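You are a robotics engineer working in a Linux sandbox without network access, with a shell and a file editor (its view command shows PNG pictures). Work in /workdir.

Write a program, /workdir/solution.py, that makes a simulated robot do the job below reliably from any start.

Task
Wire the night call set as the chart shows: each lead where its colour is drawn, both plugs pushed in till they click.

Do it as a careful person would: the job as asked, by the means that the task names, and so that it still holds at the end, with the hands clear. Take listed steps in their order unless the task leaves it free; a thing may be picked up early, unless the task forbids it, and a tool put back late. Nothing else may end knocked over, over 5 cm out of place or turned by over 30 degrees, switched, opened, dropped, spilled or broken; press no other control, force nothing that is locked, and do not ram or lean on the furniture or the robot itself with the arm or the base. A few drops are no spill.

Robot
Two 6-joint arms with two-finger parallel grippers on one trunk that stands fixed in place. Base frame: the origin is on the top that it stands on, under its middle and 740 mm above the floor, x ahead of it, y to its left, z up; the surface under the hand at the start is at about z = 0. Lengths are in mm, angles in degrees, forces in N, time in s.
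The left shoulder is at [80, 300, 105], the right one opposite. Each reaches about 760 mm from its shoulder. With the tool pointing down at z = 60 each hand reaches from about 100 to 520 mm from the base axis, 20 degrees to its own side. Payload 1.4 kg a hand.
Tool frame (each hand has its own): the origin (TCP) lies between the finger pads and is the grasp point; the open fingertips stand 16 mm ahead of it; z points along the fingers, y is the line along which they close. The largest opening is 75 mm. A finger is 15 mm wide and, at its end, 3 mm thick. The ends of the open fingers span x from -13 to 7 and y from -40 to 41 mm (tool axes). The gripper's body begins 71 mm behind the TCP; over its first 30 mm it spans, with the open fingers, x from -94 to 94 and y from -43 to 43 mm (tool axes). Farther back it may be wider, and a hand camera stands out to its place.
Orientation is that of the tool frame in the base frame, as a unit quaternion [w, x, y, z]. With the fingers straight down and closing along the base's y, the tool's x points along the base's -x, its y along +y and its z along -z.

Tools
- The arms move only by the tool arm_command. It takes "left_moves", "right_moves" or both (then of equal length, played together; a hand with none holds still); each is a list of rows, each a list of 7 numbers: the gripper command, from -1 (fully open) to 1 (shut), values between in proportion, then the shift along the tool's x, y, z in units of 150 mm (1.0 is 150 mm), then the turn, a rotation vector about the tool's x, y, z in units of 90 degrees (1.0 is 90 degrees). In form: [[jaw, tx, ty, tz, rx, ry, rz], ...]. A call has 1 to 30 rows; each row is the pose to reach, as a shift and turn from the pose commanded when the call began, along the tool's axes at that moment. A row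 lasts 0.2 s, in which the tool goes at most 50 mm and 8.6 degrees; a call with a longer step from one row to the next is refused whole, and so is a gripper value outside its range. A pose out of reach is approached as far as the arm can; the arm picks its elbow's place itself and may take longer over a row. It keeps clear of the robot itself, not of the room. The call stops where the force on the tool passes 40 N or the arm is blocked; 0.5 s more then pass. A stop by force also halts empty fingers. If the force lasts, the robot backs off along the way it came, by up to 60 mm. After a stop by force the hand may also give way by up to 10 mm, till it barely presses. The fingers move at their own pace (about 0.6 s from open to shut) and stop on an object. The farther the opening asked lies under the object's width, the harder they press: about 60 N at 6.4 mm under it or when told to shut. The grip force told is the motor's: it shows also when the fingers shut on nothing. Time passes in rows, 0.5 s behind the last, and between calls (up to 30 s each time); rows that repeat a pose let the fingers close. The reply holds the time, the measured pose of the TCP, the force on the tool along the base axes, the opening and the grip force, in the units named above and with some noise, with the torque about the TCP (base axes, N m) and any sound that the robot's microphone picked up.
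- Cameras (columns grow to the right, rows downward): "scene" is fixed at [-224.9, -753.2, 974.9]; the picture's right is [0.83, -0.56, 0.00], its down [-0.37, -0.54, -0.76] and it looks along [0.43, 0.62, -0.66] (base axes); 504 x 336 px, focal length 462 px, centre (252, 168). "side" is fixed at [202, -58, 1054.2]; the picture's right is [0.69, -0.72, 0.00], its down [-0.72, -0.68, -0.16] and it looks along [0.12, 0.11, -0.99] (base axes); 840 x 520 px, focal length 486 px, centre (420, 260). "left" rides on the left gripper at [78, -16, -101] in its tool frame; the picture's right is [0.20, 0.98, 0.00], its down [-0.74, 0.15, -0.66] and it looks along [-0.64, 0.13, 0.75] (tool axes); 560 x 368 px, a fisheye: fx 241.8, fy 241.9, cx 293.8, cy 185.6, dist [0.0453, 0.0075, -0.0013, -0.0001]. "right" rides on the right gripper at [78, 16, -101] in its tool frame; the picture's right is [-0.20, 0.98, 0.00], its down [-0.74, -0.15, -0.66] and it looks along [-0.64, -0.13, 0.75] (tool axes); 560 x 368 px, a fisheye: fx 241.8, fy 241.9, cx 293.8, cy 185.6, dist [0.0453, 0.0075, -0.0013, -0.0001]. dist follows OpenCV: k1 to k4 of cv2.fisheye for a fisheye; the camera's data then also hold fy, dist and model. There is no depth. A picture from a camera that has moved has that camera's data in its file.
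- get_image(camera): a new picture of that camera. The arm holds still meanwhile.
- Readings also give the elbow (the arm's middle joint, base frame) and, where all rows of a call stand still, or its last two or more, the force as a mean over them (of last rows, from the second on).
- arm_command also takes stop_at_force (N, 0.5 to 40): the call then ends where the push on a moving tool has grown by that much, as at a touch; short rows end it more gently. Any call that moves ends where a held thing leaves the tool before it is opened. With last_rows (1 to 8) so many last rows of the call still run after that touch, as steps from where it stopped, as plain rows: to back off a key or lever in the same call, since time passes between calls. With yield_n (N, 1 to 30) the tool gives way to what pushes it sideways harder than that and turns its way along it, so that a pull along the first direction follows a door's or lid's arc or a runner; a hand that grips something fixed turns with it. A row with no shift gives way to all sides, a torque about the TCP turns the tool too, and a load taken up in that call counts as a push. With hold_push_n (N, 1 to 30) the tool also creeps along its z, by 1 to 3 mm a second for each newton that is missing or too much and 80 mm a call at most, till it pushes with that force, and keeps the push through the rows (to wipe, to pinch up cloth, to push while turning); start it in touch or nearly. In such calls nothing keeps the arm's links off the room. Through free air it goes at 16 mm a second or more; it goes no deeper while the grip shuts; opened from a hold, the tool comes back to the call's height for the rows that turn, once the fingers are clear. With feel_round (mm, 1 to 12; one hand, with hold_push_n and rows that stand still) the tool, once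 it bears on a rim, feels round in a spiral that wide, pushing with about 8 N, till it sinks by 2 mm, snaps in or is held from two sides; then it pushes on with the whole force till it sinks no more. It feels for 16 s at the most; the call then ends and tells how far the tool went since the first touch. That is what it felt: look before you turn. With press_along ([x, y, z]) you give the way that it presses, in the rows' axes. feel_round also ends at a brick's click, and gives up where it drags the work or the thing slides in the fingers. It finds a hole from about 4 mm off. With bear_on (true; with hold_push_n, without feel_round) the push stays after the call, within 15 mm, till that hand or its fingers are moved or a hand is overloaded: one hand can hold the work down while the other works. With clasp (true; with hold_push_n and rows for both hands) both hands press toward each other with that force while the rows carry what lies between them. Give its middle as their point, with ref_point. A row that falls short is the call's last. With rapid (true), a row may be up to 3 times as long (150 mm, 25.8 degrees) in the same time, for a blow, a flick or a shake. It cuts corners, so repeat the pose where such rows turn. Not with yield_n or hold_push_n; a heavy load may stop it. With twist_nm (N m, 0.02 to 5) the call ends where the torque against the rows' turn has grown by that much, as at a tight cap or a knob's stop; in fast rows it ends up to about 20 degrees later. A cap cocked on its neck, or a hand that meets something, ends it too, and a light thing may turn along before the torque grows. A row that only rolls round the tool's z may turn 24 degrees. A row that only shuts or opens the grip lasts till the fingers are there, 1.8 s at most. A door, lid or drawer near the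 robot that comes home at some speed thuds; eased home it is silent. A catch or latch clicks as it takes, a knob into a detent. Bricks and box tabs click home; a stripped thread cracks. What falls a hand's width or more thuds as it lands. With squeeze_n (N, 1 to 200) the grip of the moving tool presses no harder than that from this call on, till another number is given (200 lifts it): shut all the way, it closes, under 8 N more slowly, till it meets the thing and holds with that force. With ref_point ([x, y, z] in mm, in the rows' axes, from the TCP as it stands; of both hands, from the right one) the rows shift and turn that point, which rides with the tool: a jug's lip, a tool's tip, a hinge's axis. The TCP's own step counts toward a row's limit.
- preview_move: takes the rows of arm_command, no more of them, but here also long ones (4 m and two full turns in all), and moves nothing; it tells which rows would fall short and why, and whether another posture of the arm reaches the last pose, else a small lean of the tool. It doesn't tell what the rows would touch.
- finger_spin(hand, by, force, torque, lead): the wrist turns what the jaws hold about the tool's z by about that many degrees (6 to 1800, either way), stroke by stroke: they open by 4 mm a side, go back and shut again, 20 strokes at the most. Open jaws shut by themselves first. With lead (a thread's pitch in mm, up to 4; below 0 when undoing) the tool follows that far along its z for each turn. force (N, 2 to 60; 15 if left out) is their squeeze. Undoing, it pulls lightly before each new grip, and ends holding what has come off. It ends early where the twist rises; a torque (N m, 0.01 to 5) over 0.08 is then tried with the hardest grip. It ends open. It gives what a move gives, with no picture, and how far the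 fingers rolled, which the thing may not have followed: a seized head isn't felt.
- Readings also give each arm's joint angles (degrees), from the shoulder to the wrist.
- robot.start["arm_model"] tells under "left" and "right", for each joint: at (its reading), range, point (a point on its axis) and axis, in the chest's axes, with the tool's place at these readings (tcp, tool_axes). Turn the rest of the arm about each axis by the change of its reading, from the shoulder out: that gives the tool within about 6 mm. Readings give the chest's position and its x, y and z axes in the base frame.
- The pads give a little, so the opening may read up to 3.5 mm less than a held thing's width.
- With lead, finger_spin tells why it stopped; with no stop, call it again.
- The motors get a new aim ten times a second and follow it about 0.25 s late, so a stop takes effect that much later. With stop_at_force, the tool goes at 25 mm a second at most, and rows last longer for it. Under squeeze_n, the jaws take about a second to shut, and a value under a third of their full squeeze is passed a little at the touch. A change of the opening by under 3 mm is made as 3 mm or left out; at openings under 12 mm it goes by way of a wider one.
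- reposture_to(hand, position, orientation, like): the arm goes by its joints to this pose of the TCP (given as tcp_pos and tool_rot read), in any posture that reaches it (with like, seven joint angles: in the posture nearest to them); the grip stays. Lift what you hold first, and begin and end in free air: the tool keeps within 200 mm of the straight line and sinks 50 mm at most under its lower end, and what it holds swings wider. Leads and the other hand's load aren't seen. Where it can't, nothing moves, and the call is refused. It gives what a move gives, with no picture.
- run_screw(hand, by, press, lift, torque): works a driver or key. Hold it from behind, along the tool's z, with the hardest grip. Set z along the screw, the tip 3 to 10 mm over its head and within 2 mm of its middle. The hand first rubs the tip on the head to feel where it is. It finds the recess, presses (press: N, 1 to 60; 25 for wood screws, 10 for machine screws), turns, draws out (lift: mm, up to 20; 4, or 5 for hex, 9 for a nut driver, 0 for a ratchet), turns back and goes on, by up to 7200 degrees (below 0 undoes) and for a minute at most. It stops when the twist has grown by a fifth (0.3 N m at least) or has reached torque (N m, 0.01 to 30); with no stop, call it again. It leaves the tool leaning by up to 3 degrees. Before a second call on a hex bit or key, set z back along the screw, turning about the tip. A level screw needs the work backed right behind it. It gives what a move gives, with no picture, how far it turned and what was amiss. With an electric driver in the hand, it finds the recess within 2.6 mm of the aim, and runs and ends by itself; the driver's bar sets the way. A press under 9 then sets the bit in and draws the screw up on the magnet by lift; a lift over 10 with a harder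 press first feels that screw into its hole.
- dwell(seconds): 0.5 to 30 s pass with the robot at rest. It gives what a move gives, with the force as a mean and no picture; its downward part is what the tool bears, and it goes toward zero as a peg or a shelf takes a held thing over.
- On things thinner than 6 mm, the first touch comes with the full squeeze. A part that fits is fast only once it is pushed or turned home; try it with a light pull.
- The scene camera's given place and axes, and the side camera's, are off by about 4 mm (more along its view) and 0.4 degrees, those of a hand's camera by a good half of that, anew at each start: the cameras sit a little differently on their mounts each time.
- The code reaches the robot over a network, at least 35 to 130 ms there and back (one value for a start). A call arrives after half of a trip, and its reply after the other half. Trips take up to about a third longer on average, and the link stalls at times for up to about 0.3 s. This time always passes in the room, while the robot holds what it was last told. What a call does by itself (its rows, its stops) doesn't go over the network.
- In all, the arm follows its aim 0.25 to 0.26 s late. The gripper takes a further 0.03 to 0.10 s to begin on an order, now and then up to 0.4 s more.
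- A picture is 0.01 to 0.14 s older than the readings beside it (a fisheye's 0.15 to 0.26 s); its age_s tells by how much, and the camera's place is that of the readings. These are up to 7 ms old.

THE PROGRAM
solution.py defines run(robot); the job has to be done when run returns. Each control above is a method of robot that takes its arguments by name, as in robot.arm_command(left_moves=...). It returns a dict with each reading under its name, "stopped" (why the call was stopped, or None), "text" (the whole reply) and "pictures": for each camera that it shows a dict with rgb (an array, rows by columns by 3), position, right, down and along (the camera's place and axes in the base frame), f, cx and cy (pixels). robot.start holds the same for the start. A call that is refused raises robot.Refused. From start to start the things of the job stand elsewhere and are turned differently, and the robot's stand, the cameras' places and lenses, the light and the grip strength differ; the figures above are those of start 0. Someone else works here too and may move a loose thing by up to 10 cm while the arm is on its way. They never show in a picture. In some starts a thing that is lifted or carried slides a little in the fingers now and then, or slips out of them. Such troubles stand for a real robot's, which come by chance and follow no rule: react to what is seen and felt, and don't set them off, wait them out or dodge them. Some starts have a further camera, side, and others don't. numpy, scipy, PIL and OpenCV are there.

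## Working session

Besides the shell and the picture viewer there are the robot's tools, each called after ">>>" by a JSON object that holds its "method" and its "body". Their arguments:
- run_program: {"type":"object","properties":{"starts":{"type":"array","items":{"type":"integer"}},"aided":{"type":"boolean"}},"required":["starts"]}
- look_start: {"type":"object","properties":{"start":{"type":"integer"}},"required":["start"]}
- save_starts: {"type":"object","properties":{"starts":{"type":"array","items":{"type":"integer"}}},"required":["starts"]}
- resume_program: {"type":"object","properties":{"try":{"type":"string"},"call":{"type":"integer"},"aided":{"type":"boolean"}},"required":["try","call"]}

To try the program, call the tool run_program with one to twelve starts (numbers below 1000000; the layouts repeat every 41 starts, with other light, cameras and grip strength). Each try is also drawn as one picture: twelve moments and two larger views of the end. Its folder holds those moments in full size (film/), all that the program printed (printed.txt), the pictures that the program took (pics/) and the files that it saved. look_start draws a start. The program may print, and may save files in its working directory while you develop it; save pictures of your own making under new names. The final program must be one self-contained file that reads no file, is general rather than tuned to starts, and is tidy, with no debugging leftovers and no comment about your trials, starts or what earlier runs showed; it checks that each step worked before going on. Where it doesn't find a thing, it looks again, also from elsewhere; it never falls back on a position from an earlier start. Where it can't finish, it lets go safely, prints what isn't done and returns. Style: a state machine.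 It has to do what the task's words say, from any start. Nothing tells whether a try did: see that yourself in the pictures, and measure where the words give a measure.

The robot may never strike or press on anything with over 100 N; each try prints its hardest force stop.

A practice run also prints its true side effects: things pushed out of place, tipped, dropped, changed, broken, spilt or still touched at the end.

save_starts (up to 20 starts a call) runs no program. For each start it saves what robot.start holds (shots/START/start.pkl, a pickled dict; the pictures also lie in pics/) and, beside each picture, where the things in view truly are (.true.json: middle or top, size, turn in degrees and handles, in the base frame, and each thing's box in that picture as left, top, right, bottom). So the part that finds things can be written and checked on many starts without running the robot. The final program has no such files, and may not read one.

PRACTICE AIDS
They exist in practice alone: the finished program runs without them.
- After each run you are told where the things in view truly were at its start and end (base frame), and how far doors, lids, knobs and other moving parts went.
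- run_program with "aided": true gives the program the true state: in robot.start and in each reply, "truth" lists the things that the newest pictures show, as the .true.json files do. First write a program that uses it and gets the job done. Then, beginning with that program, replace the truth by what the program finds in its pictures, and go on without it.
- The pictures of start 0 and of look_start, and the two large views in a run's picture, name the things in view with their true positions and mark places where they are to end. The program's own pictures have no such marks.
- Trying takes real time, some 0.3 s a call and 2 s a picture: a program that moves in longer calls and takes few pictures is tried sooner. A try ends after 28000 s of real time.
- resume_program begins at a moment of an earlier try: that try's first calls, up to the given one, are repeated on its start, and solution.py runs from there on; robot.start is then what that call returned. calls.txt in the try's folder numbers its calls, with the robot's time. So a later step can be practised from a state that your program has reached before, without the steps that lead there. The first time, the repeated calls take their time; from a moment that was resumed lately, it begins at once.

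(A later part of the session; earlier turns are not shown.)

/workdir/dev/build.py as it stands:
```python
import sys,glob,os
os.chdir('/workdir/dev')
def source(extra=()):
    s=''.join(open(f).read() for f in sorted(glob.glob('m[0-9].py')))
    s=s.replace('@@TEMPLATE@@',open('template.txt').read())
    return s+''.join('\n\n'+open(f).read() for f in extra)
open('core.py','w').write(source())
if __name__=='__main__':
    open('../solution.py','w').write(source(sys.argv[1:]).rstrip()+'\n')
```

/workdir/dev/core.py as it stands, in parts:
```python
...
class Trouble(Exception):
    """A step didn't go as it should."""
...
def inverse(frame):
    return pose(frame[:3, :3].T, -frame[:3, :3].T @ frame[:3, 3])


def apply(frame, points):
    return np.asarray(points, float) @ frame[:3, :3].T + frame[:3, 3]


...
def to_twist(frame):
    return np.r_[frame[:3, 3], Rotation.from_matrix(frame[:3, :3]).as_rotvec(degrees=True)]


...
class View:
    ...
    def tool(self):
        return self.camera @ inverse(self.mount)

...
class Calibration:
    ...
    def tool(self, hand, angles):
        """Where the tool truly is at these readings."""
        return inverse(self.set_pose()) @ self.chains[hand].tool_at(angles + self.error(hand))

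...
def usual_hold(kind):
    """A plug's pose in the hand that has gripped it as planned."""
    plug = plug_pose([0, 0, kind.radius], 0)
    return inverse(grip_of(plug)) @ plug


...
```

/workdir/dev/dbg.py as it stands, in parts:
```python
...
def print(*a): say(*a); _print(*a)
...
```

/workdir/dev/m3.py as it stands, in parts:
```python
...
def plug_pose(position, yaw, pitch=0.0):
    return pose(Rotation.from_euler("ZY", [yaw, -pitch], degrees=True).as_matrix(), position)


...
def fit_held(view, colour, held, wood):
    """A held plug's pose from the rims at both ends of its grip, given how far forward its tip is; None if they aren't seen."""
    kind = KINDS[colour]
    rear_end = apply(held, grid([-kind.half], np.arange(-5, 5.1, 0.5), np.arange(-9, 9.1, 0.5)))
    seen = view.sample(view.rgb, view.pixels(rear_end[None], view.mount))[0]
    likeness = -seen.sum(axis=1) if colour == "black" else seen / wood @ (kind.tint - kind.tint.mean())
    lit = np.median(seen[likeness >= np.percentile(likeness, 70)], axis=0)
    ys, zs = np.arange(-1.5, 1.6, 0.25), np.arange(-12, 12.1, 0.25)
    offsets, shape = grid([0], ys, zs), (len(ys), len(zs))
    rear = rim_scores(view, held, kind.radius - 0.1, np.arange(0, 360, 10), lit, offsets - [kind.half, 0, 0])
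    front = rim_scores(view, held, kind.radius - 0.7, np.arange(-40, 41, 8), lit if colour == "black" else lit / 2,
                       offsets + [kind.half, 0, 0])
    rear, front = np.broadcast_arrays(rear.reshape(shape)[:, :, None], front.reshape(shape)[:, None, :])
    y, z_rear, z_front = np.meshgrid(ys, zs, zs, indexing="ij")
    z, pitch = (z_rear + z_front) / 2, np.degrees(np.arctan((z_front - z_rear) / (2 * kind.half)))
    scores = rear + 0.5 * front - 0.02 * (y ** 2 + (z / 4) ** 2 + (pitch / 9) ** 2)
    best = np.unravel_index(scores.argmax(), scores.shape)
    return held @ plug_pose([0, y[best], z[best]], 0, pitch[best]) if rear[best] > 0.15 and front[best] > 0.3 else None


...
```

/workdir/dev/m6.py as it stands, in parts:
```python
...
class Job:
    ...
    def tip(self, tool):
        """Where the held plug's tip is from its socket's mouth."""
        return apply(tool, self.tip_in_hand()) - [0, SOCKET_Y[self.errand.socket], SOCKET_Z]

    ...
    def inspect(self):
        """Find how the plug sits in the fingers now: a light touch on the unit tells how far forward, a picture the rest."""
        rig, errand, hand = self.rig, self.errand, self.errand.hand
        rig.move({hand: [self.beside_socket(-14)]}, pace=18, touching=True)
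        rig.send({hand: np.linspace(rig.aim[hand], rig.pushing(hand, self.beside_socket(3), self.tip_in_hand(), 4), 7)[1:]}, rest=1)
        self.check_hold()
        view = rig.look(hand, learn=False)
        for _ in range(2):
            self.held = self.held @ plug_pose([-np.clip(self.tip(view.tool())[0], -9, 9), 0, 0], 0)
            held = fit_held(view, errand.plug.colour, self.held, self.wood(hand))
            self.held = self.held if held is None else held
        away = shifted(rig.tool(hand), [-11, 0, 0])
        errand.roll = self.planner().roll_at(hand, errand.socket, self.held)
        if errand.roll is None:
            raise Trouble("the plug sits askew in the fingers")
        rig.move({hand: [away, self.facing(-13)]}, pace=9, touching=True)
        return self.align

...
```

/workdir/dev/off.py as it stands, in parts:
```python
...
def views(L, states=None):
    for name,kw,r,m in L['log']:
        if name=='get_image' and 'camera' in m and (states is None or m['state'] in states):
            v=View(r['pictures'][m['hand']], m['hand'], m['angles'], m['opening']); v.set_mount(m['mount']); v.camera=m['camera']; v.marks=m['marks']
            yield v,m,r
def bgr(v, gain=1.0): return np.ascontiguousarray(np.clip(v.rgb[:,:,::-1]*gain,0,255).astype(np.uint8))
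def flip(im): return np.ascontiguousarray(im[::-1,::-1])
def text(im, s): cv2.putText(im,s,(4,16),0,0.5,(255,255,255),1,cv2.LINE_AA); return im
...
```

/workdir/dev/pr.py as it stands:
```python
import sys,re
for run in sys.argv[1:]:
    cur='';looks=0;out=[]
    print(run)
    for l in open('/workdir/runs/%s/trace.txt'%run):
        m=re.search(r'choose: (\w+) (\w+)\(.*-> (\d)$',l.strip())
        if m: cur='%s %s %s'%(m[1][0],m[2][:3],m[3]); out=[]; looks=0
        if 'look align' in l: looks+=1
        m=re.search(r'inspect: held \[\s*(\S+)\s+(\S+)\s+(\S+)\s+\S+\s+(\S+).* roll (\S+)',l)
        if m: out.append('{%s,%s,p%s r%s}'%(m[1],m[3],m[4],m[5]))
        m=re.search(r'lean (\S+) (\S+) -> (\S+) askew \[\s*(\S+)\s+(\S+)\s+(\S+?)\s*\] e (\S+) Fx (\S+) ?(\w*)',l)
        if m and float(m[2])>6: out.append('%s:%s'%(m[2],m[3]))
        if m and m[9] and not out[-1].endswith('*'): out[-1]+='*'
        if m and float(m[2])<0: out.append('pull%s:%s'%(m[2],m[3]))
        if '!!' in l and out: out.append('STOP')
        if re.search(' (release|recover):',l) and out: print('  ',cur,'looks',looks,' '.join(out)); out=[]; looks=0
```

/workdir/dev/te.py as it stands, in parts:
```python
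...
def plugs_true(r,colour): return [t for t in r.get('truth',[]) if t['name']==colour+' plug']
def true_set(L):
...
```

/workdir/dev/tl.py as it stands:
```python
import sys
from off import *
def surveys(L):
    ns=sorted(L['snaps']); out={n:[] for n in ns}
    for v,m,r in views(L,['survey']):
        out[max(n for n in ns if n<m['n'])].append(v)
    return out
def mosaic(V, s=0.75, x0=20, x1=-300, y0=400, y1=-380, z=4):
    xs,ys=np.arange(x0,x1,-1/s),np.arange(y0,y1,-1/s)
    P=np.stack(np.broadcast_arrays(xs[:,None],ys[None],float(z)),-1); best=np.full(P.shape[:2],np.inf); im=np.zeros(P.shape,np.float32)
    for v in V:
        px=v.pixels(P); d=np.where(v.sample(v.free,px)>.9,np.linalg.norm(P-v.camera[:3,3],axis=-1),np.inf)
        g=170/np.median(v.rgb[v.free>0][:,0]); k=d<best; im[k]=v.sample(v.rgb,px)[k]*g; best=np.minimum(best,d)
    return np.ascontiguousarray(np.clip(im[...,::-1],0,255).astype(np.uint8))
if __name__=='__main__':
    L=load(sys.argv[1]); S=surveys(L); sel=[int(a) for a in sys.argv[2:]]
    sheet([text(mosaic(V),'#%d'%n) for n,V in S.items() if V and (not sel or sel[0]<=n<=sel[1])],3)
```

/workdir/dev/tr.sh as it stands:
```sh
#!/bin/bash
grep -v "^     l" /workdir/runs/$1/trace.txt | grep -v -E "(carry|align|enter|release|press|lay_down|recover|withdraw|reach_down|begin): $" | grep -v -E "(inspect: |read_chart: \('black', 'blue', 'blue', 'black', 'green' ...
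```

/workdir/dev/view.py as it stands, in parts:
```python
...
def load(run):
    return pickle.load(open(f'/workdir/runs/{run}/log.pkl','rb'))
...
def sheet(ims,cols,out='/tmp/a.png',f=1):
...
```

View /tmp/b.png

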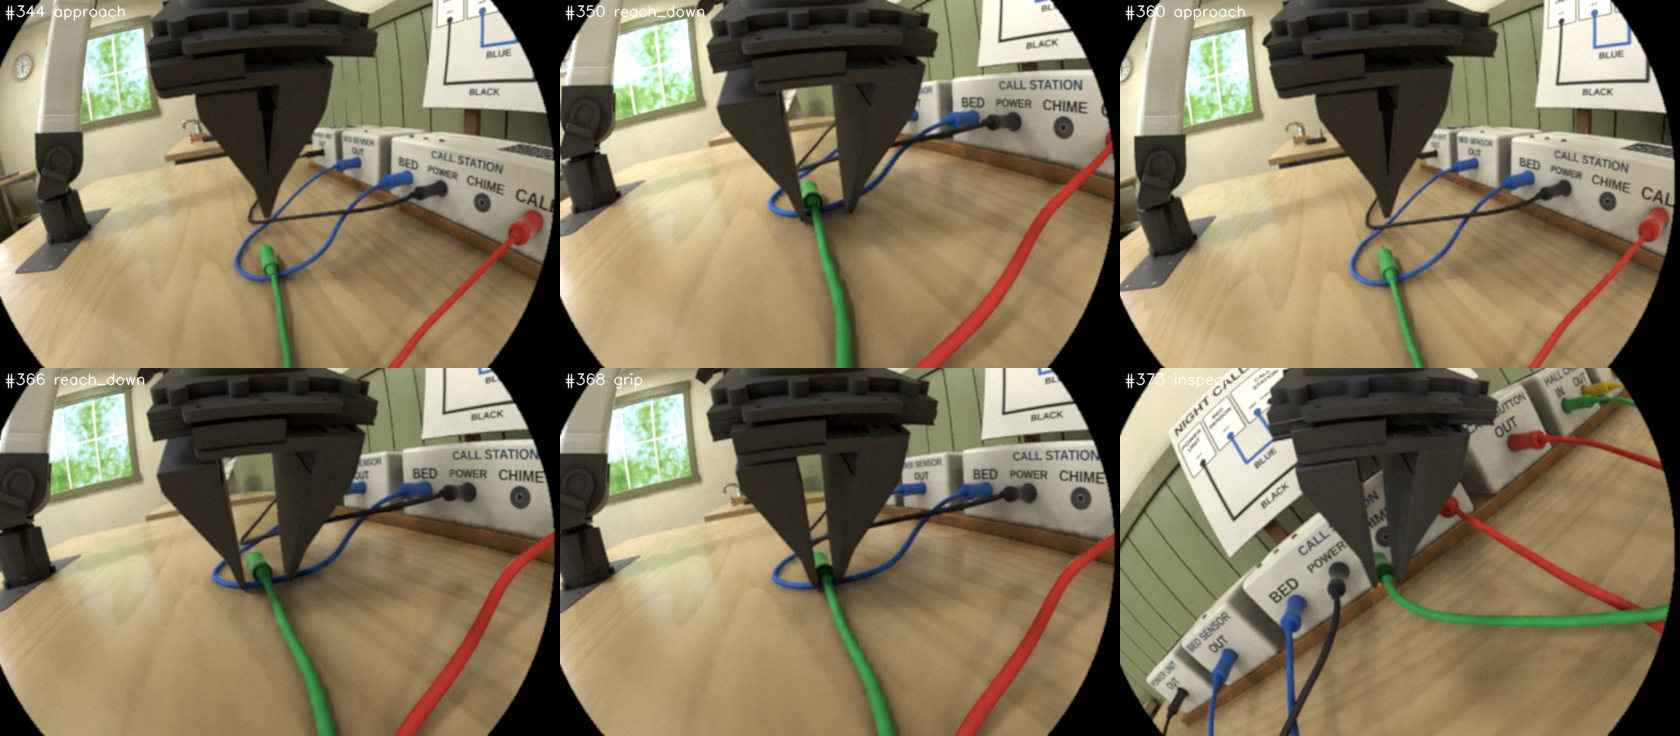

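View /tmp/a.png

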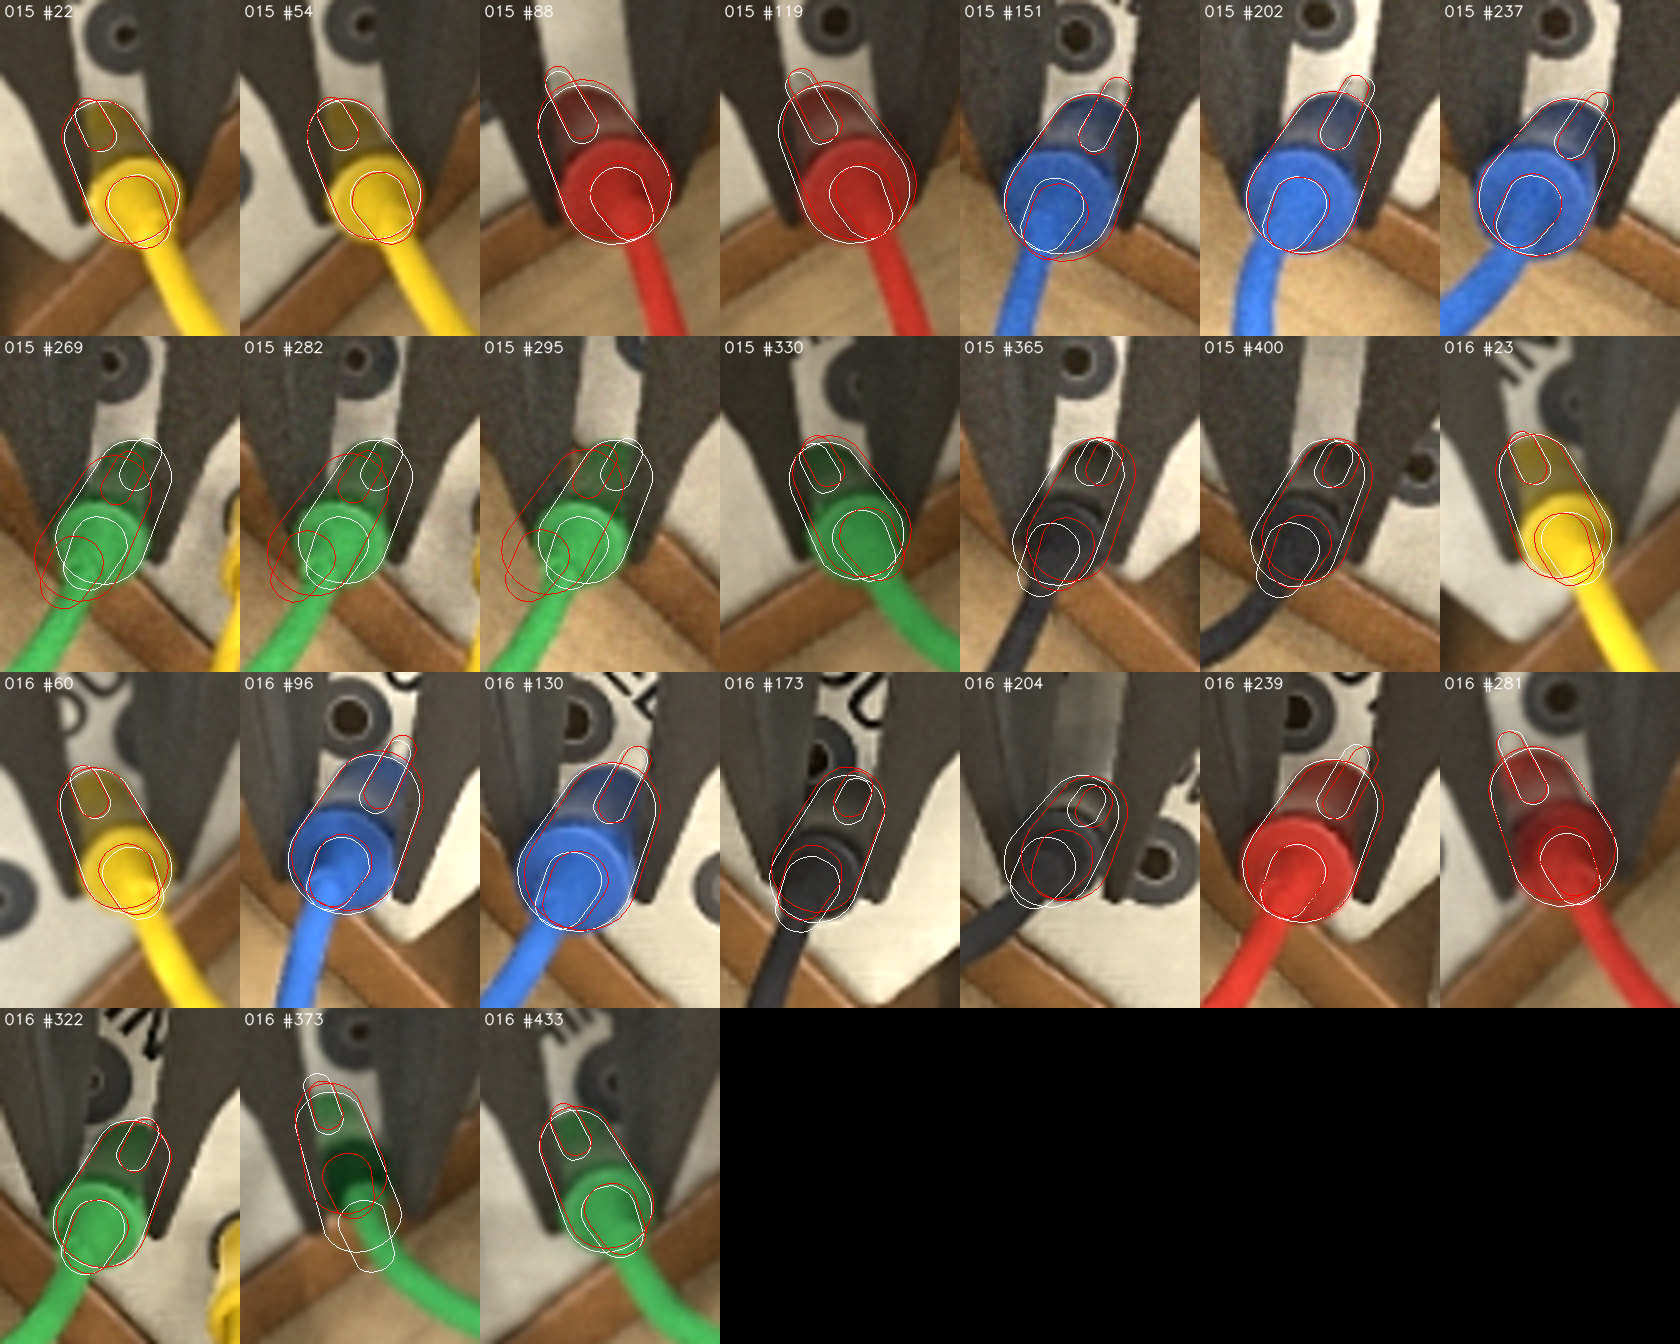

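```bash
cd /workdir/dev; cat > ed.py <<'EOF'
def sub(f,a,b,n=1):
    s=open(f).read(); assert s.count(a)>=1,(f,a); assert n==0 or s.count(a)==n,(f,a,s.count(a)); open(f,'w').write(s.replace(a,b))
def between(f,a,b,new):
    s=open(f).read(); i=s.index(a); j=s.index(b,i+1); open(f,'w').write(s[:i]+new+s[j:])
EOF
python3 - <<'EOF'
from ed import *
sub('m3.py','''    ys, zs = np.arange(-1.5, 1.6, 0.25), np.arange(-12, 12.1, 0.25)''','''    ys, zs = np.zeros(1) if colour == "black" else np.arange(-1, 1.1, 0.25), np.arange(-12, 12.1, 0.25)''')
sub('m6.py','''        if errand.roll is None:
            raise Trouble("the plug sits askew in the fingers")''','''        shift = to_twist(inverse(usual_hold(errand.kind)) @ self.held)
        if errand.roll is None or abs(shift[0]) > 9 or abs(shift[4]) > 18:
            raise Trouble("the plug sits askew in the fingers")''')
sub('m6.py','''            self.held = self.held @ plug_pose([-np.clip(self.tip(view.tool())[0], -9, 9), 0, 0], 0)''','''            self.held = self.held @ plug_pose([-self.tip(view.tool())[0], 0, 0], 0)''')
EOF
python3 build.py dbg.py
```

```text
(no output)
```

>>> {"method": "run_program", "body": {"starts": [10,16,17], "aided": true}}

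```text
start 10: the program ran to its end; ended at 479 s after 365 calls; force stops 1, the hardest at 40 N; side effects: none; picture: runs/017_start10/film.png
truly, at the start (base frame, mm): black lead middle [244.0, 4.0, 2.0]; black plug middle [347.0, 60.0, 6.0], turned -78.0 degrees; black plug middle [361.0, -6.0, 6.0], turned -78.0 degrees; blue lead middle [133.0, -53.0, 4.0]; blue plug middle [264.0, -16.0, 8.0], turned -85.0 degrees; blue plug middle [248.0, -91.0, 8.0], turned -89.0 degrees; red lead middle [205.0, 158.0, 3.0]; red plug middle [328.0, 195.0, 8.0], turned -89.0 degrees; red plug middle [329.0, 127.0, 8.0], turned -89.0 degrees; green lead middle [207.0, 283.0, 2.0]; green plug middle [323.0, 312.0, 6.0], turned -92.0 degrees; green plug middle [320.0, 244.0, 6.0], turned -93.0 degrees; yellow lead middle [235.0, -135.0, 2.0]; yellow plug middle [350.0, -96.0, 6.0], turned -91.0 degrees; yellow plug middle [349.0, -164.0, 6.0], turned -91.0 degrees
truly, at the end (base frame, mm): black lead middle [328.0, 215.0, 41.0]; black plug middle [410.0, 364.0, 42.0], turned -87.0 degrees; black plug middle [410.0, 125.0, 42.0], turned -92.0 degrees; blue lead middle [313.0, 229.0, 20.0]; blue plug middle [420.0, 260.0, 42.0], turned -90.0 degrees; blue plug middle [420.0, 168.0, 42.0], turned -90.0 degrees; red lead middle [302.0, 10.0, 23.0]; red plug middle [420.0, 36.0, 42.0], turned -90.0 degrees; red plug middle [420.0, -55.0, 42.0], turned -90.0 degrees; green lead middle [311.0, -30.0, 29.0]; green plug middle [412.0, 80.0, 42.0], turned -89.0 degrees; green plug middle [412.0, -139.0, 42.0], turned -91.0 degrees; yellow lead middle [300.0, -229.0, 24.0]; yellow plug middle [412.0, -181.0, 42.0], turned -90.0 degrees; yellow plug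 middle [412.0, -265.0, 42.0], turned -90.0 degrees
trouble in carry: stopped in row 20 (left hand): the force on the tool passed its limit at 40 N (the readings are from after the stop); the commanded pose is now the measured one
trouble in lay_down: the left hand is held back
trouble in lay_down: the left hand is held back
All five leads are wired as the chart shows.
FILLED [0, 1, 2, 3, 4, 5, 6, 7, 8, 9] troubles 3 rounds 12

start 16: the program ran to its end; ended at 687 s after 530 calls; force stops 0; side effects: none; picture: runs/017_start16/film.png
truly, at the start (base frame, mm): black lead middle [300.0, -75.0, 5.0]; black plug middle [387.0, 1.0, 6.0], turned -66.0 degrees; black plug middle [415.0, -61.0, 6.0], turned -66.0 degrees; blue lead middle [187.0, -122.0, 4.0]; blue plug middle [288.0, -48.0, 8.0], turned -70.0 degrees; blue plug middle [315.0, -105.0, 8.0], turned -72.0 degrees; red lead middle [238.0, 114.0, 3.0]; red plug middle [332.0, 202.0, 8.0], turned -64.0 degrees; red plug middle [363.0, 139.0, 8.0], turned -64.0 degrees; green lead middle [307.0, 200.0, 3.0]; green plug middle [408.0, 266.0, 6.0], turned -74.0 degrees; green plug middle [426.0, 201.0, 6.0], turned -74.0 degrees; yellow lead middle [211.0, -156.0, 2.0]; yellow plug middle [331.0, -170.0, 6.0], turned -113.0 degrees; yellow plug middle [303.0, -231.0, 6.0], turned -110.0 degrees
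truly, at the end (base frame, mm): black lead middle [377.0, 234.0, 24.0]; black plug middle [460.0, 365.0, 42.0], turned 90.0 degrees; black plug middle [460.0, 124.0, 42.0], turned 91.0 degrees; blue lead middle [364.0, 228.0, 26.0]; blue plug middle [470.0, 260.0, 42.0], turned -90.0 degrees; blue plug middle [470.0, 168.0, 42.0], turned -90.0 degrees; red lead middle [360.0, -24.0, 23.0]; red plug middle [470.0, 36.0, 42.0], turned -89.0 degrees; red plug middle [470.0, -55.0, 42.0], turned -90.0 degrees; green lead middle [373.0, -15.0, 35.0]; green plug middle [462.0, 80.0, 42.0], turned -90.0 degrees; green plug middle [462.0, -139.0, 42.0], turned -91.0 degrees; yellow lead middle [349.0, -222.0, 25.0]; yellow plug middle [462.0, -181.0, 42.0], turned -90.0 degrees; yellow plug middle [462.0, -265.0, 42.0], turned -90.0 degrees
trouble in inspect: the plug sits askew in the fingers
trouble in inspect: the plug sits askew in the fingers
trouble in inspect: the plug sits askew in the fingers
trouble in inspect: the plug sits askew in the fingers
trouble in inspect: the plug sits askew in the fingers
All five leads are wired as the chart shows.
FILLED [0, 1, 2, 3, 4, 5, 6, 7, 8, 9] troubles 5 rounds 19

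start 17: the program ran to its end; ended at 459 s after 358 calls; force stops 0; side effects: none; picture: runs/017_start17/film.png
truly, at the start (base frame, mm): black lead middle [306.0, -105.0, 2.0]; black plug middle [413.0, -60.0, 6.0], turned -86.0 degrees; black plug middle [424.0, -128.0, 6.0], turned -84.0 degrees; blue lead middle [185.0, -99.0, 3.0]; blue plug middle [313.0, -95.0, 8.0], turned -103.0 degrees; blue plug middle [294.0, -166.0, 8.0], turned -106.0 degrees; red lead middle [241.0, 90.0, 3.0]; red plug middle [356.0, 146.0, 8.0], turned -79.0 degrees; red plug middle [369.0, 79.0, 8.0], turned -79.0 degrees; green lead middle [300.0, 261.0, 2.0]; green plug middle [420.0, 264.0, 6.0], turned -105.0 degrees; green plug middle [402.0, 198.0, 6.0], turned -105.0 degrees; yellow lead middle [274.0, -210.0, 2.0]; yellow plug middle [394.0, -232.0, 6.0], turned -119.0 degrees; yellow plug middle [360.0, -292.0, 6.0], turned -119.0 degrees
truly, at the end (base frame, mm): black lead middle [389.0, 158.0, 31.0]; black plug middle [460.0, 314.0, 42.0], turned -87.0 degrees; black plug middle [459.0, 73.0, 42.0], turned -87.0 degrees; blue lead middle [404.0, 99.0, 31.0]; blue plug middle [470.0, 210.0, 42.0], turned -89.0 degrees; blue plug middle [470.0, 118.0, 42.0], turned -90.0 degrees; red lead middle [349.0, -58.0, 24.0]; red plug middle [470.0, -14.0, 42.0], turned -90.0 degrees; red plug middle [470.0, -105.0, 42.0], turned -90.0 degrees; green lead middle [399.0, -38.0, 38.0]; green plug middle [462.0, 30.0, 42.0], turned -90.0 degrees; green plug middle [462.0, -189.0, 42.0], turned -90.0 degrees; yellow lead middle [350.0, -278.0, 24.0]; yellow plug middle [462.0, -231.0, 42.0], turned -90.0 degrees; yellow plug middle [462.0,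 -315.0, 42.0], turned -90.0 degrees
All five leads are wired as the chart shows.
FILLED [0, 1, 2, 3, 4, 5, 6, 7, 8, 9] troubles 0 rounds 11
```

```bash
cd /workdir/dev; ./tr.sh 017_start10 | grep -v -E "grip: held|approach"; python3 pr.py 017_start10 017_start16 017_start17; python3 tl.py 017_start10
```

```text
#2 t10 survey: bla(-78,11,12) bla(-64,-55,11) blu(-171,-66,4) blu(-187,-139,0) gre(-103,261,-2) gre(-106,194,-2) red(-106,77,1) red(-107,145,0) yel(-78,-145,-1) yel(-79,-213,-1)
#10 t15 choose: right yellow(-79,-213,-1) runup 0 way 0 roll 38 -> 9
#35 t54 survey: bla(-64,-55,11) bla(-78,11,12) blu(-170,-66,4) blu(-187,-140,0) gre(-103,262,-2) gre(-106,194,-2) red(-106,77,1) red(-107,145,0) yel(-74,-144,33)
#41 t54 choose: right yellow(-74,-144,33) runup 0 way 0 roll 38 -> 8
#64 t92 survey: bla(-78,10,12) bla(-64,-55,11) blu(-187,-140,0) blu(-170,-66,4) gre(-103,261,-2) gre(-106,194,-2) red(-106,77,0) red(-107,145,0)
#70 t92 choose: left red(-106,77,0) runup 0 way 0 roll -38 -> 6
#98 t136 survey: bla(-64,-56,11) bla(-78,11,12) blu(-170,-66,3) blu(-187,-140,0) gre(-103,262,-2) gre(-106,194,-2) red(-102,128,60)
#104 t136 choose: right red(-102,128,60) runup 0 way 0 roll 38 -> 5
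#134 t184 survey: bla(-64,-55,11) bla(-78,10,12) blu(-187,-140,0) blu(-170,-66,5) gre(-103,262,-2) gre(-106,194,-2)
#140 t184 choose: right blue(-187,-140,0) runup 0 way 0 roll 38 -> 2
#167 t226 survey: bla(-64,-55,12) bla(-78,10,12) blu(-153,-44,-87) gre(-103,262,-2) gre(-106,194,-2)
#173 t226 choose: left blue(-153,-44,-87) runup 0 way 0 roll -38 -> 1
#202 t272 survey: bla(-64,-55,11) bla(-78,10,10) gre(-103,261,-2) gre(-101,198,-13)
#208 t272 choose: left black(-78,10,10) runup 0 way 1 roll -38 -> 0
#233 t312 survey: bla(-93,57,-62) gre(-103,261,-2) gre(-97,203,-13)
#239 t312 choose: left black(-93,57,-62) runup 0 way 1 roll -30 -> 3
#264 t352 survey: gre(-103,262,-2) gre(-97,203,-7)
#270 t352 choose: left green(-97,203,-7) runup 0 way 0 roll -38 -> 7
 !! stopped in row 20 (left hand): the force on the tool passed its limit at 40 N (the readings are from after the stop); the commanded pose is now the measured one
trouble in carry: stopped in row 20 (left hand): the force on the tool passed its limit at 40 N (the readings are from after the stop); the commanded pose is now the measured one
trouble in lay_down: the left hand is held back
trouble in lay_down: the left hand is held back
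 !! heard: thud
#289 t385 survey: gre(-119,257,-7) gre(-126,238,11)
#295 t385 choose: left green(-126,238,11) runup 8 way 21 roll -38 -> 7
#324 t430 survey: gre(-130,57,68)
#330 t430 choose: right green(-130,57,68) runup 0 way 0 roll 30 -> 4
#355 t470 survey: 
#361 t470 choose: 
All five leads are wired as the chart shows.
#361 t479 finish: 
FILLED [0, 1, 2, 3, 4, 5, 6, 7, 8, 9] troubles 3 rounds 12
017_start10
   r yel 9 looks 2 {1.1,-0.5,p0.2 r38} 7:7.0 10:9.7 13:14.0*
   r yel 8 looks 1 {2.,-0.7,p-0.6 r38} 7:4.5 10:8.9 13:14.7*
   l red 6 looks 2 {0.7,-0.7,p0.1 r-38} 7:5.4 10:14.8 10:19.9 10:20.1 13:21.6*
   r red 5 looks 3 {1.2,-0.7,p0. r38} 7:8.2 10:12.2 10:19.5 10:21.3 13:21.4*
   r blu 2 looks 2 {-0.8,-0.4,p-0.1 r30} 7:9.0 10:17.5 10:19.9 13:21.1*
   l blu 1 looks 3 {-5.9,-0.1,p1.1 r-30} 7:5.5 10:12.9 10:19.6 10:24.8 10:29.4*
   l bla 0 looks 2 {-2.,-0.4,p-0.1 r-38} 7:1.1 10:4.0 13:8.2*
   l bla 3 looks 1 {0.9,-0.7,p-3. r-30} 7:1.4 10:4.7 13:8.0 13:8.0*
   l gre 7 looks 3 {5.6,-0.8,p-1.3 r-38} 7:4.9 10:9.6 13:14.7*
   r gre 4 looks 1 {-2.7,1.5,p8.2 r20} 7:4.2 10:8.0 13:11.4 13:13.6*
017_start16
   r yel 9 looks 3 {-2.2,-0.5,p0.9 r38} 7:5.5 10:9.6 13:13.8*
   r yel 8 looks 3 {1.,-0.7,p0. r38} 7:4.6 10:8.8 13:14.3*
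   r red 6 looks 1 {-0.7,-0.6,p0.2 r38} 7:7.0 10:15.0 10:23.5 10:30.6*
   r red 5 looks 1 {-0.2,-1.,p0.6 r38} 7:5.6 10:12.5 10:20.2 10:28.5 10:30.5*
   l gre 7 looks 2 {0.9,-0.8,p0.4 r-38} 7:2.6 10:9.2 13:14.9*
   r gre 4 looks 2 {-1.1,1.3,p8. r30} 7:5.9 10:10.0 13:14.3*
   r blu 2 looks 3 {-1.3,-2.3,p-1.7 r30} 7:10.0 10:17.4 10:19.2 13:20.4*
   l blu 1 looks 5 {-1.5,-0.7,p-0.7 r-30} 7:7.7 10:13.5 10:19.4 10:25.0 10:29.7*
   l bla 0 looks 3 {3.8,0.1,p0.7 r-38} 7:3.0 10:6.6 13:8.5*
   l bla 3 looks 0 {-14.4,-1.6,p-0.3 rNone}
   l bla 3 looks 0 {0.2,1.2,p-12.8 rNone}
   l bla 3 looks 0 {1.7,1.,p-12.7 rNone}
   l bla 3 looks 0 {-0.1,0.4,p-12.6 rNone}
   l bla 3 looks 0 {-2.4,1.8,p-12.5 rNone}
   l bla 3 looks 1 {3.,-0.2,p1. r-30} 7:2.7 10:8.0 13:9.8*
017_start17
   l blu 1 looks 3 {-3.2,0.2,p3.6 r-38} 7:7.2 10:14.5 10:20.7 10:26.7 10:30.5*
   l blu 2 looks 2 {-1.4,-0.6,p0.8 r-38} 7:4.4 10:13.6 10:19.3 10:20.4 13:20.7 16:26.4 16:26.5*
   r yel 9 looks 3 {0.4,-0.3,p-0.1 r38} 7:4.5 10:8.5 13:13.8*
   r yel 8 looks 2 {1.9,-0.5,p-1. r38} 7:4.8 10:9.0 13:14.4*
   l bla 0 looks 3 {-1.2,-0.4,p-2.2 r-38} 7:2.5 10:4.6 13:8.5*
   l bla 3 looks 2 {0.6,1.7,p7.1 r-30} 7:2.4 10:8.7*
   r red 6 looks 2 {1.4,-1.1,p-0.8 r38} 7:5.9 10:12.5 10:19.5 10:20.1 13:20.4 16:29.4 16:31.3*
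   r red 5 looks 2 {1.8,-0.6,p0.2 r38} 7:5.2 10:13.1 10:19.4 10:20.4 13:20.9 16:27.1 16:27.4*
   l gre 4 looks 3 {0.6,-0.5,p-0.4 r-30} 7:4.7 10:9.5 13:15.4*
   l gre 7 looks 3 {1.2,-0.8,p1. r-38} 7:4.5 10:9.3 13:12.3 13:14.8*
```

View /tmp/a.png

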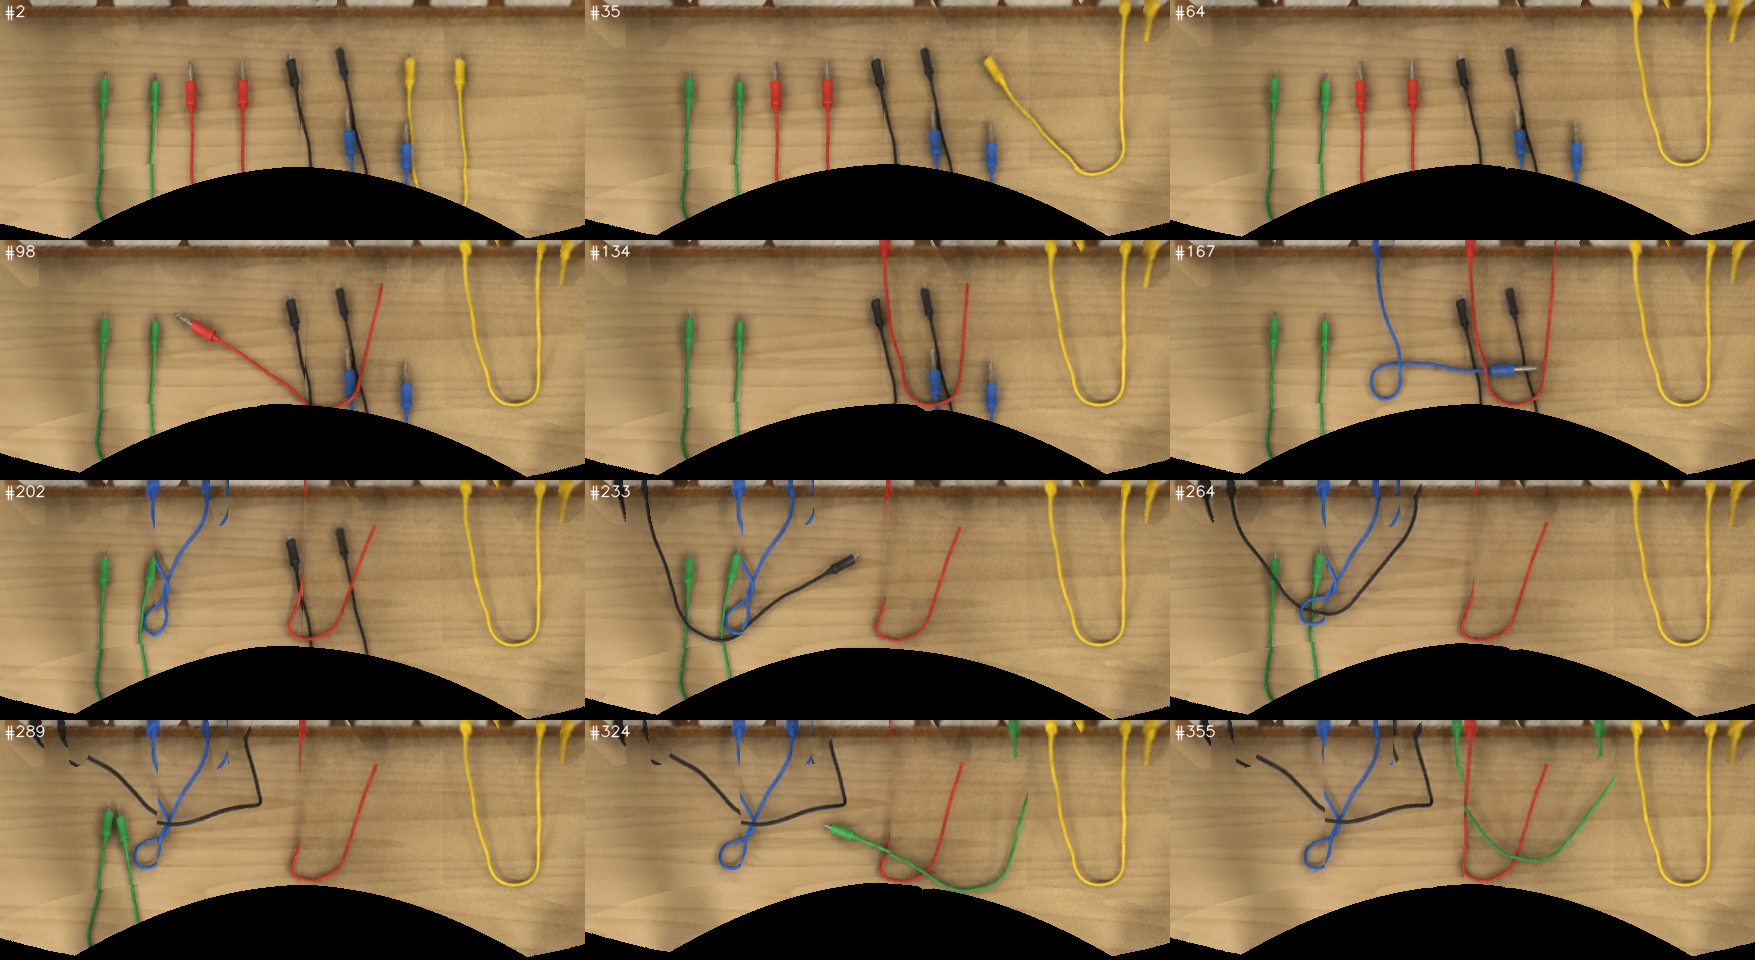

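```bash
cd /workdir/dev; grep -A22 "^#270" ../runs/017_start10/trace.txt | cut -c1-200; python3 - <<'EOF'
from te import *
L=load('017_start10'); S=true_set(L)
for name,kw,r,m in L['log'][272:292]:
    print(m['n'],m['state'],name,round(r['clock'],1),apply(inverse(S),r['left_tcp_pos']),r['left_ft_force'],r['left_grip_width'],[np.round(apply(inverse(S),t['centre'])) for t in plugs_true(r,'green')])
ims=[text(flip(bgr(v,1.15)),'#%d %s'%(m['n'],m['state'])) for v,m,r in views(L) if 270<m['n']<280]
import glob
print(sorted(glob.glob('/workdir/runs/017_start10/film/*')))
for name,kw,r,m in L['log'][279:290]: print(m['n'],list(r.get('pictures',{})))
sheet(ims,3)
EOF
```

```text
#270 t352 cpu0.1 choose: left green(-97,203,-7) behind 0 turned 0 runup 0 way 0 roll -38 -> 7
#270 t356 cpu0.3 approach: [-97.6 204.1] yaw -8.1 fit 0.99 cord 1.00 runup 0 way 0 pull 22
#272 t360 cpu0.1 reach_down: 
#276 t363 cpu0.1 grip: held [-0.7  0.  -0.8  0.   0.1  0. ] w 10.7 roll -38 sag [-0.   0.1 -0.2 -0.  -0.1 -0.1]
     !! stopped in row 20 (left hand): the force on the tool passed its limit at 40 N (the readings are from after the stop); the commanded pose is now the measured one
#279 t369 cpu0.0 carry: 
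trouble in carry: stopped in row 20 (left hand): the force on the tool passed its limit at 40 N (the readings are from after the stop); the commanded pose is now the measured one
#281 t370 cpu0.3 recover: 
#282 t374 cpu0.0 lay_down: 
trouble in lay_down: the left hand is held back
#284 t375 cpu0.0 recover: 
#285 t377 cpu0.0 lay_down: 
trouble in lay_down: the left hand is held back
#287 t377 cpu0.0 recover: 
     !! heard: thud
#287 t379 cpu0.0 release: 
#289 t385 cpu0.7 survey: gre(-119,257,-7 f0.99) gre(-126,238,11 f0.98) marks [17, 15, 17, 20]
#295 t385 cpu1.0 choose: left green(-126,238,11) behind 0 turned 0 runup 8 way 21 roll -38 -> 7
#295 t389 cpu0.3 approach: [-126.  239.] yaw 11.9 fit 0.96 cord 1.00 runup 8 way 24 pull 0
#297 t396 cpu0.1 reach_down: 
#303 t397 cpu0.1 grip: held [ 1.1  0.  -0.8  0.  -0.4  0. ] w 10.7 roll -38 sag [-0.   0.  -0.1 -0.3 -0.1 -0.1]
#305 t402 cpu0.1 carry: 
     look inspect marks 8 tip [ -4.5 -14.3  -0.8] turn [-37.6  -0.1  -0.2] [(array([ 3.7, -5.4,  1.5]), 1)]
#307 t408 cpu0.2 inspect: held [ 5.6  0.2 -0.8  0.  -1.3  0. ] w 10.7 roll -38 sag [ 0.   0.   0.1 -0.4 -0.1 -0.1]Traceback (most recent call last):
  File "<stdin>", line 4, in <module>
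KeyError: 'clock'
```

View /tmp/a.png

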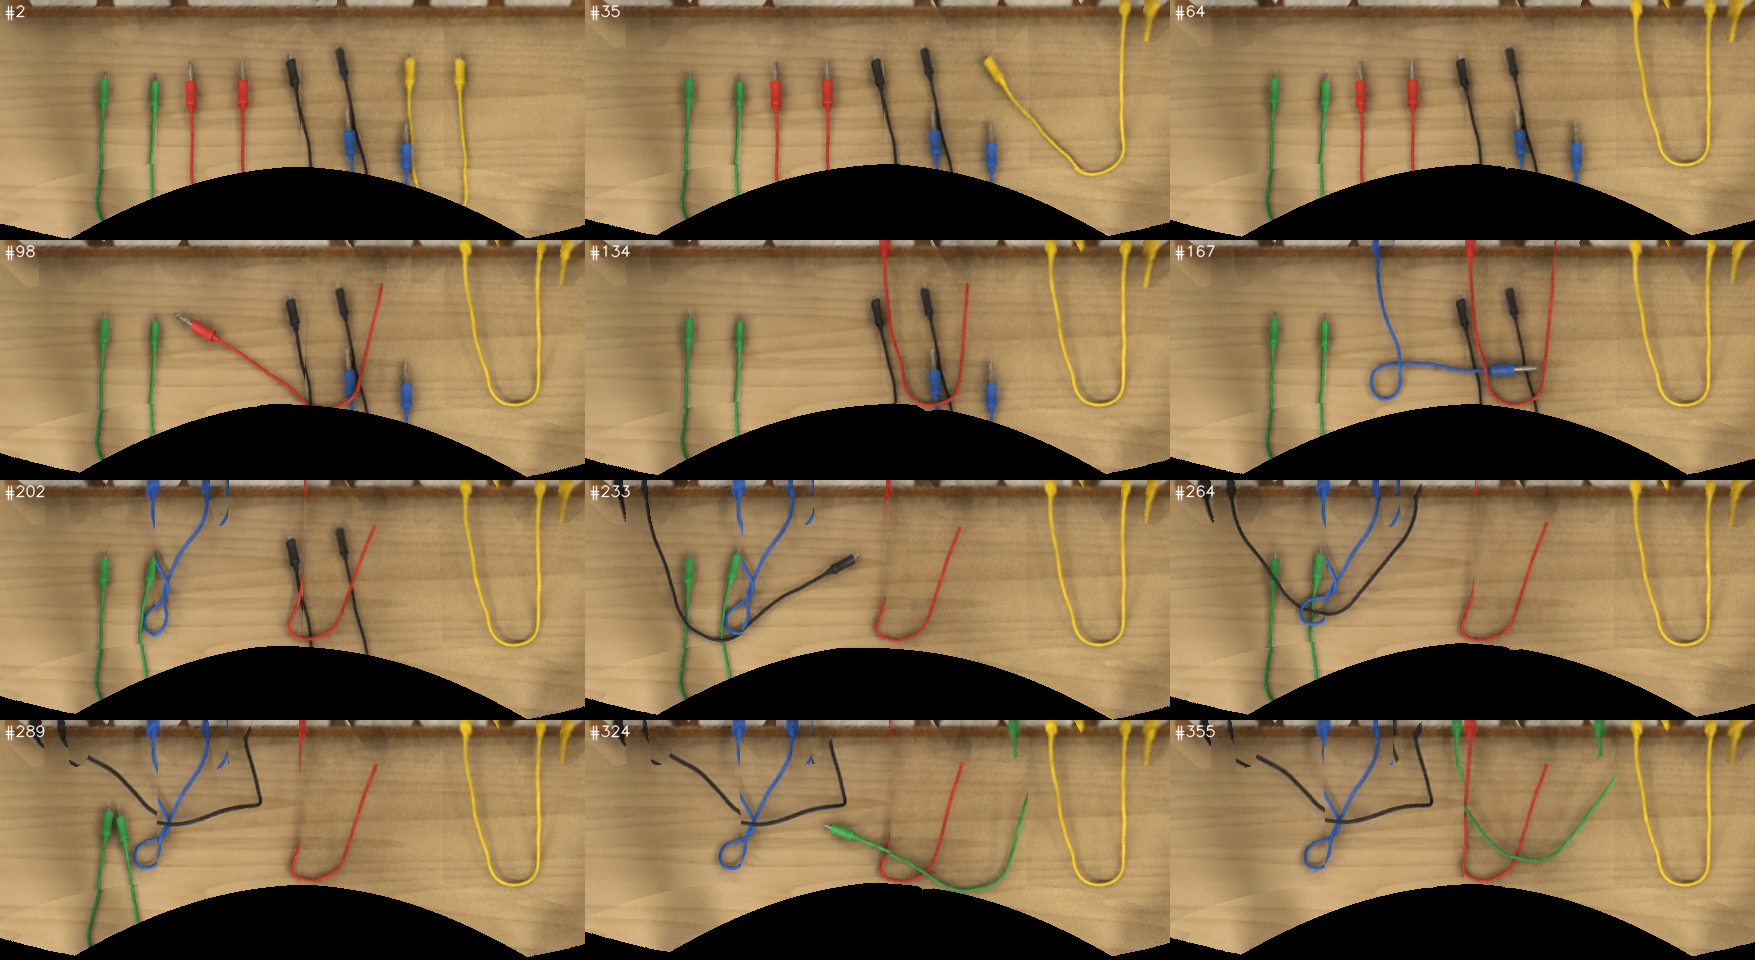

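```bash
cd /workdir/dev; python3 - <<'EOF'
from te import *
L=load('017_start10'); S=true_set(L)
for name,kw,r,m in L['log'][272:292]:
    if 'clock' in r: print(m['n'],m['state'],name,round(r['clock'],1),apply(inverse(S),r['left_tcp_pos']),r['left_ft_force'],r['left_grip_width'],list(r.get('pictures',{})),[np.round(apply(inverse(S),t['centre'])) for t in plugs_true(r,'green')])
ims=[text(flip(bgr(v,1.15)),'#%d %s'%(m['n'],m['state'])) for v,m,r in views(L) if 270<m['n']<280]
import glob
F=sorted(glob.glob('/workdir/runs/017_start10/film/*')); print(F)
sheet(ims,3)
EOF
```

```text
273 reach_down arm_command 357.7 [-106.79  202.2    35.37] [1.3, 0.8, 3.3] 0.0 [] [array([-102.,  262.,    6.]), array([-96., 203.,   6.])]
274 reach_down arm_command 358.9 [-107.69  202.5    33.17] [-1.2, -0.5, 1.0] 24.1 [] [array([-102.,  262.,    6.]), array([-96., 203.,   6.])]
275 reach_down arm_command 360.3 [-107.29  202.     19.47] [-1.5, 1.1, 4.9] 24.1 [] [array([-102.,  262.,    6.]), array([-96., 203.,   6.])]
277 grip arm_command 361.7 [-106.49  201.3    19.47] [0.1, 0.1, 4.1] 10.7 [] [array([-102.,  262.,    6.]), array([-96., 202.,   6.])]
279 grip arm_command 363.3 [-128.49  204.69   24.07] [5.4, -1.1, 0.8] 10.7 [] [array([-102.,  262.,    6.]), array([-117.,  206.,   10.])]
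280 carry arm_command 367.7 [-52.6   11.42  43.77] [-0.1, 0.4, 0.0] 10.7 [] [array([-102.,  265.,    6.]), array([-38.,  20.,  35.])]
281 carry reposture_to 368.6 [-52.2   14.12  43.17] [3.2, -2.0, 0.0] 10.7 [] [array([-102.,  265.,    6.]), array([-38.,  22.,  34.])]
282 recover arm_command 370.1 [-65.8   17.02  39.67] [4.2, -2.8, -0.3] 10.7 [] [array([-102.,  265.,    6.]), array([-51.,  25.,  30.])]
283 lay_down arm_command 373.1 [-150.11  242.18   89.87] [2.5, -2.8, 1.4] 10.7 [] [array([-117.,  260.,    6.]), array([-139.,  245.,   76.])]
284 lay_down reposture_to 373.9 [-149.91  241.98   89.97] [0.0, -0.3, -0.5] 10.7 [] [array([-117.,  260.,    6.]), array([-139.,  245.,   76.])]
285 recover arm_command 374.8 [-152.71  241.57   91.27] [-0.3, -0.4, -0.7] 10.7 [] [array([-117.,  260.,    6.]), array([-142.,  245.,   78.])]
286 lay_down arm_command 375.8 [-153.21  239.77   89.47] [2.7, -1.9, 1.9] 10.7 [] [array([-117.,  260.,    6.]), array([-142.,  242.,   75.])]
287 lay_down reposture_to 376.6 [-153.11  239.57   89.47] [-0.3, -0.4, -0.5] 10.7 [] [array([-117.,  260.,    6.]), array([-142.,  242.,   75.])]
288 release arm_command 377.8 [-153.11  239.37   89.47] [-0.9, -1.0, 0.3] 24.8 [] [array([-118.,  257.,    6.]), array([-125.,  238.,    6.])]
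289 release arm_command 379.2 [-161.11  238.97  126.27] [0.7, 0.5, -2.7] 24.8 [] [array([-118.,  257.,    6.]), array([-125.,  238.,    6.])]
290 survey arm_command 381.7 [-145.95  106.48  161.57] [-3.5, 3.0, -3.2] 20.0 [] [array([-118.,  257.,    6.]), array([-125.,  238.,    6.])]
['/workdir/runs/017_start10/film/00_0s.png', '/workdir/runs/017_start10/film/01_29s.png', '/workdir/runs/017_start10/film/02_54s.png', '/workdir/runs/017_start10/film/03_77s.png', '/workdir/runs/017_start10/film/04_103s.png', '/workdir/runs/017_start10/film/05_133s.png', '/workdir/runs/017_start10/film/06_162s.png', '/workdir/runs/017_start10/film/07_202s.png', '/workdir/runs/017_start10/film/08_251s.png', '/workdir/runs/017_start10/film/09_312s.png', '/workdir/runs/017_start10/film/10_389s.png', '/workdir/runs/017_start10/film/11_479s.png']
```

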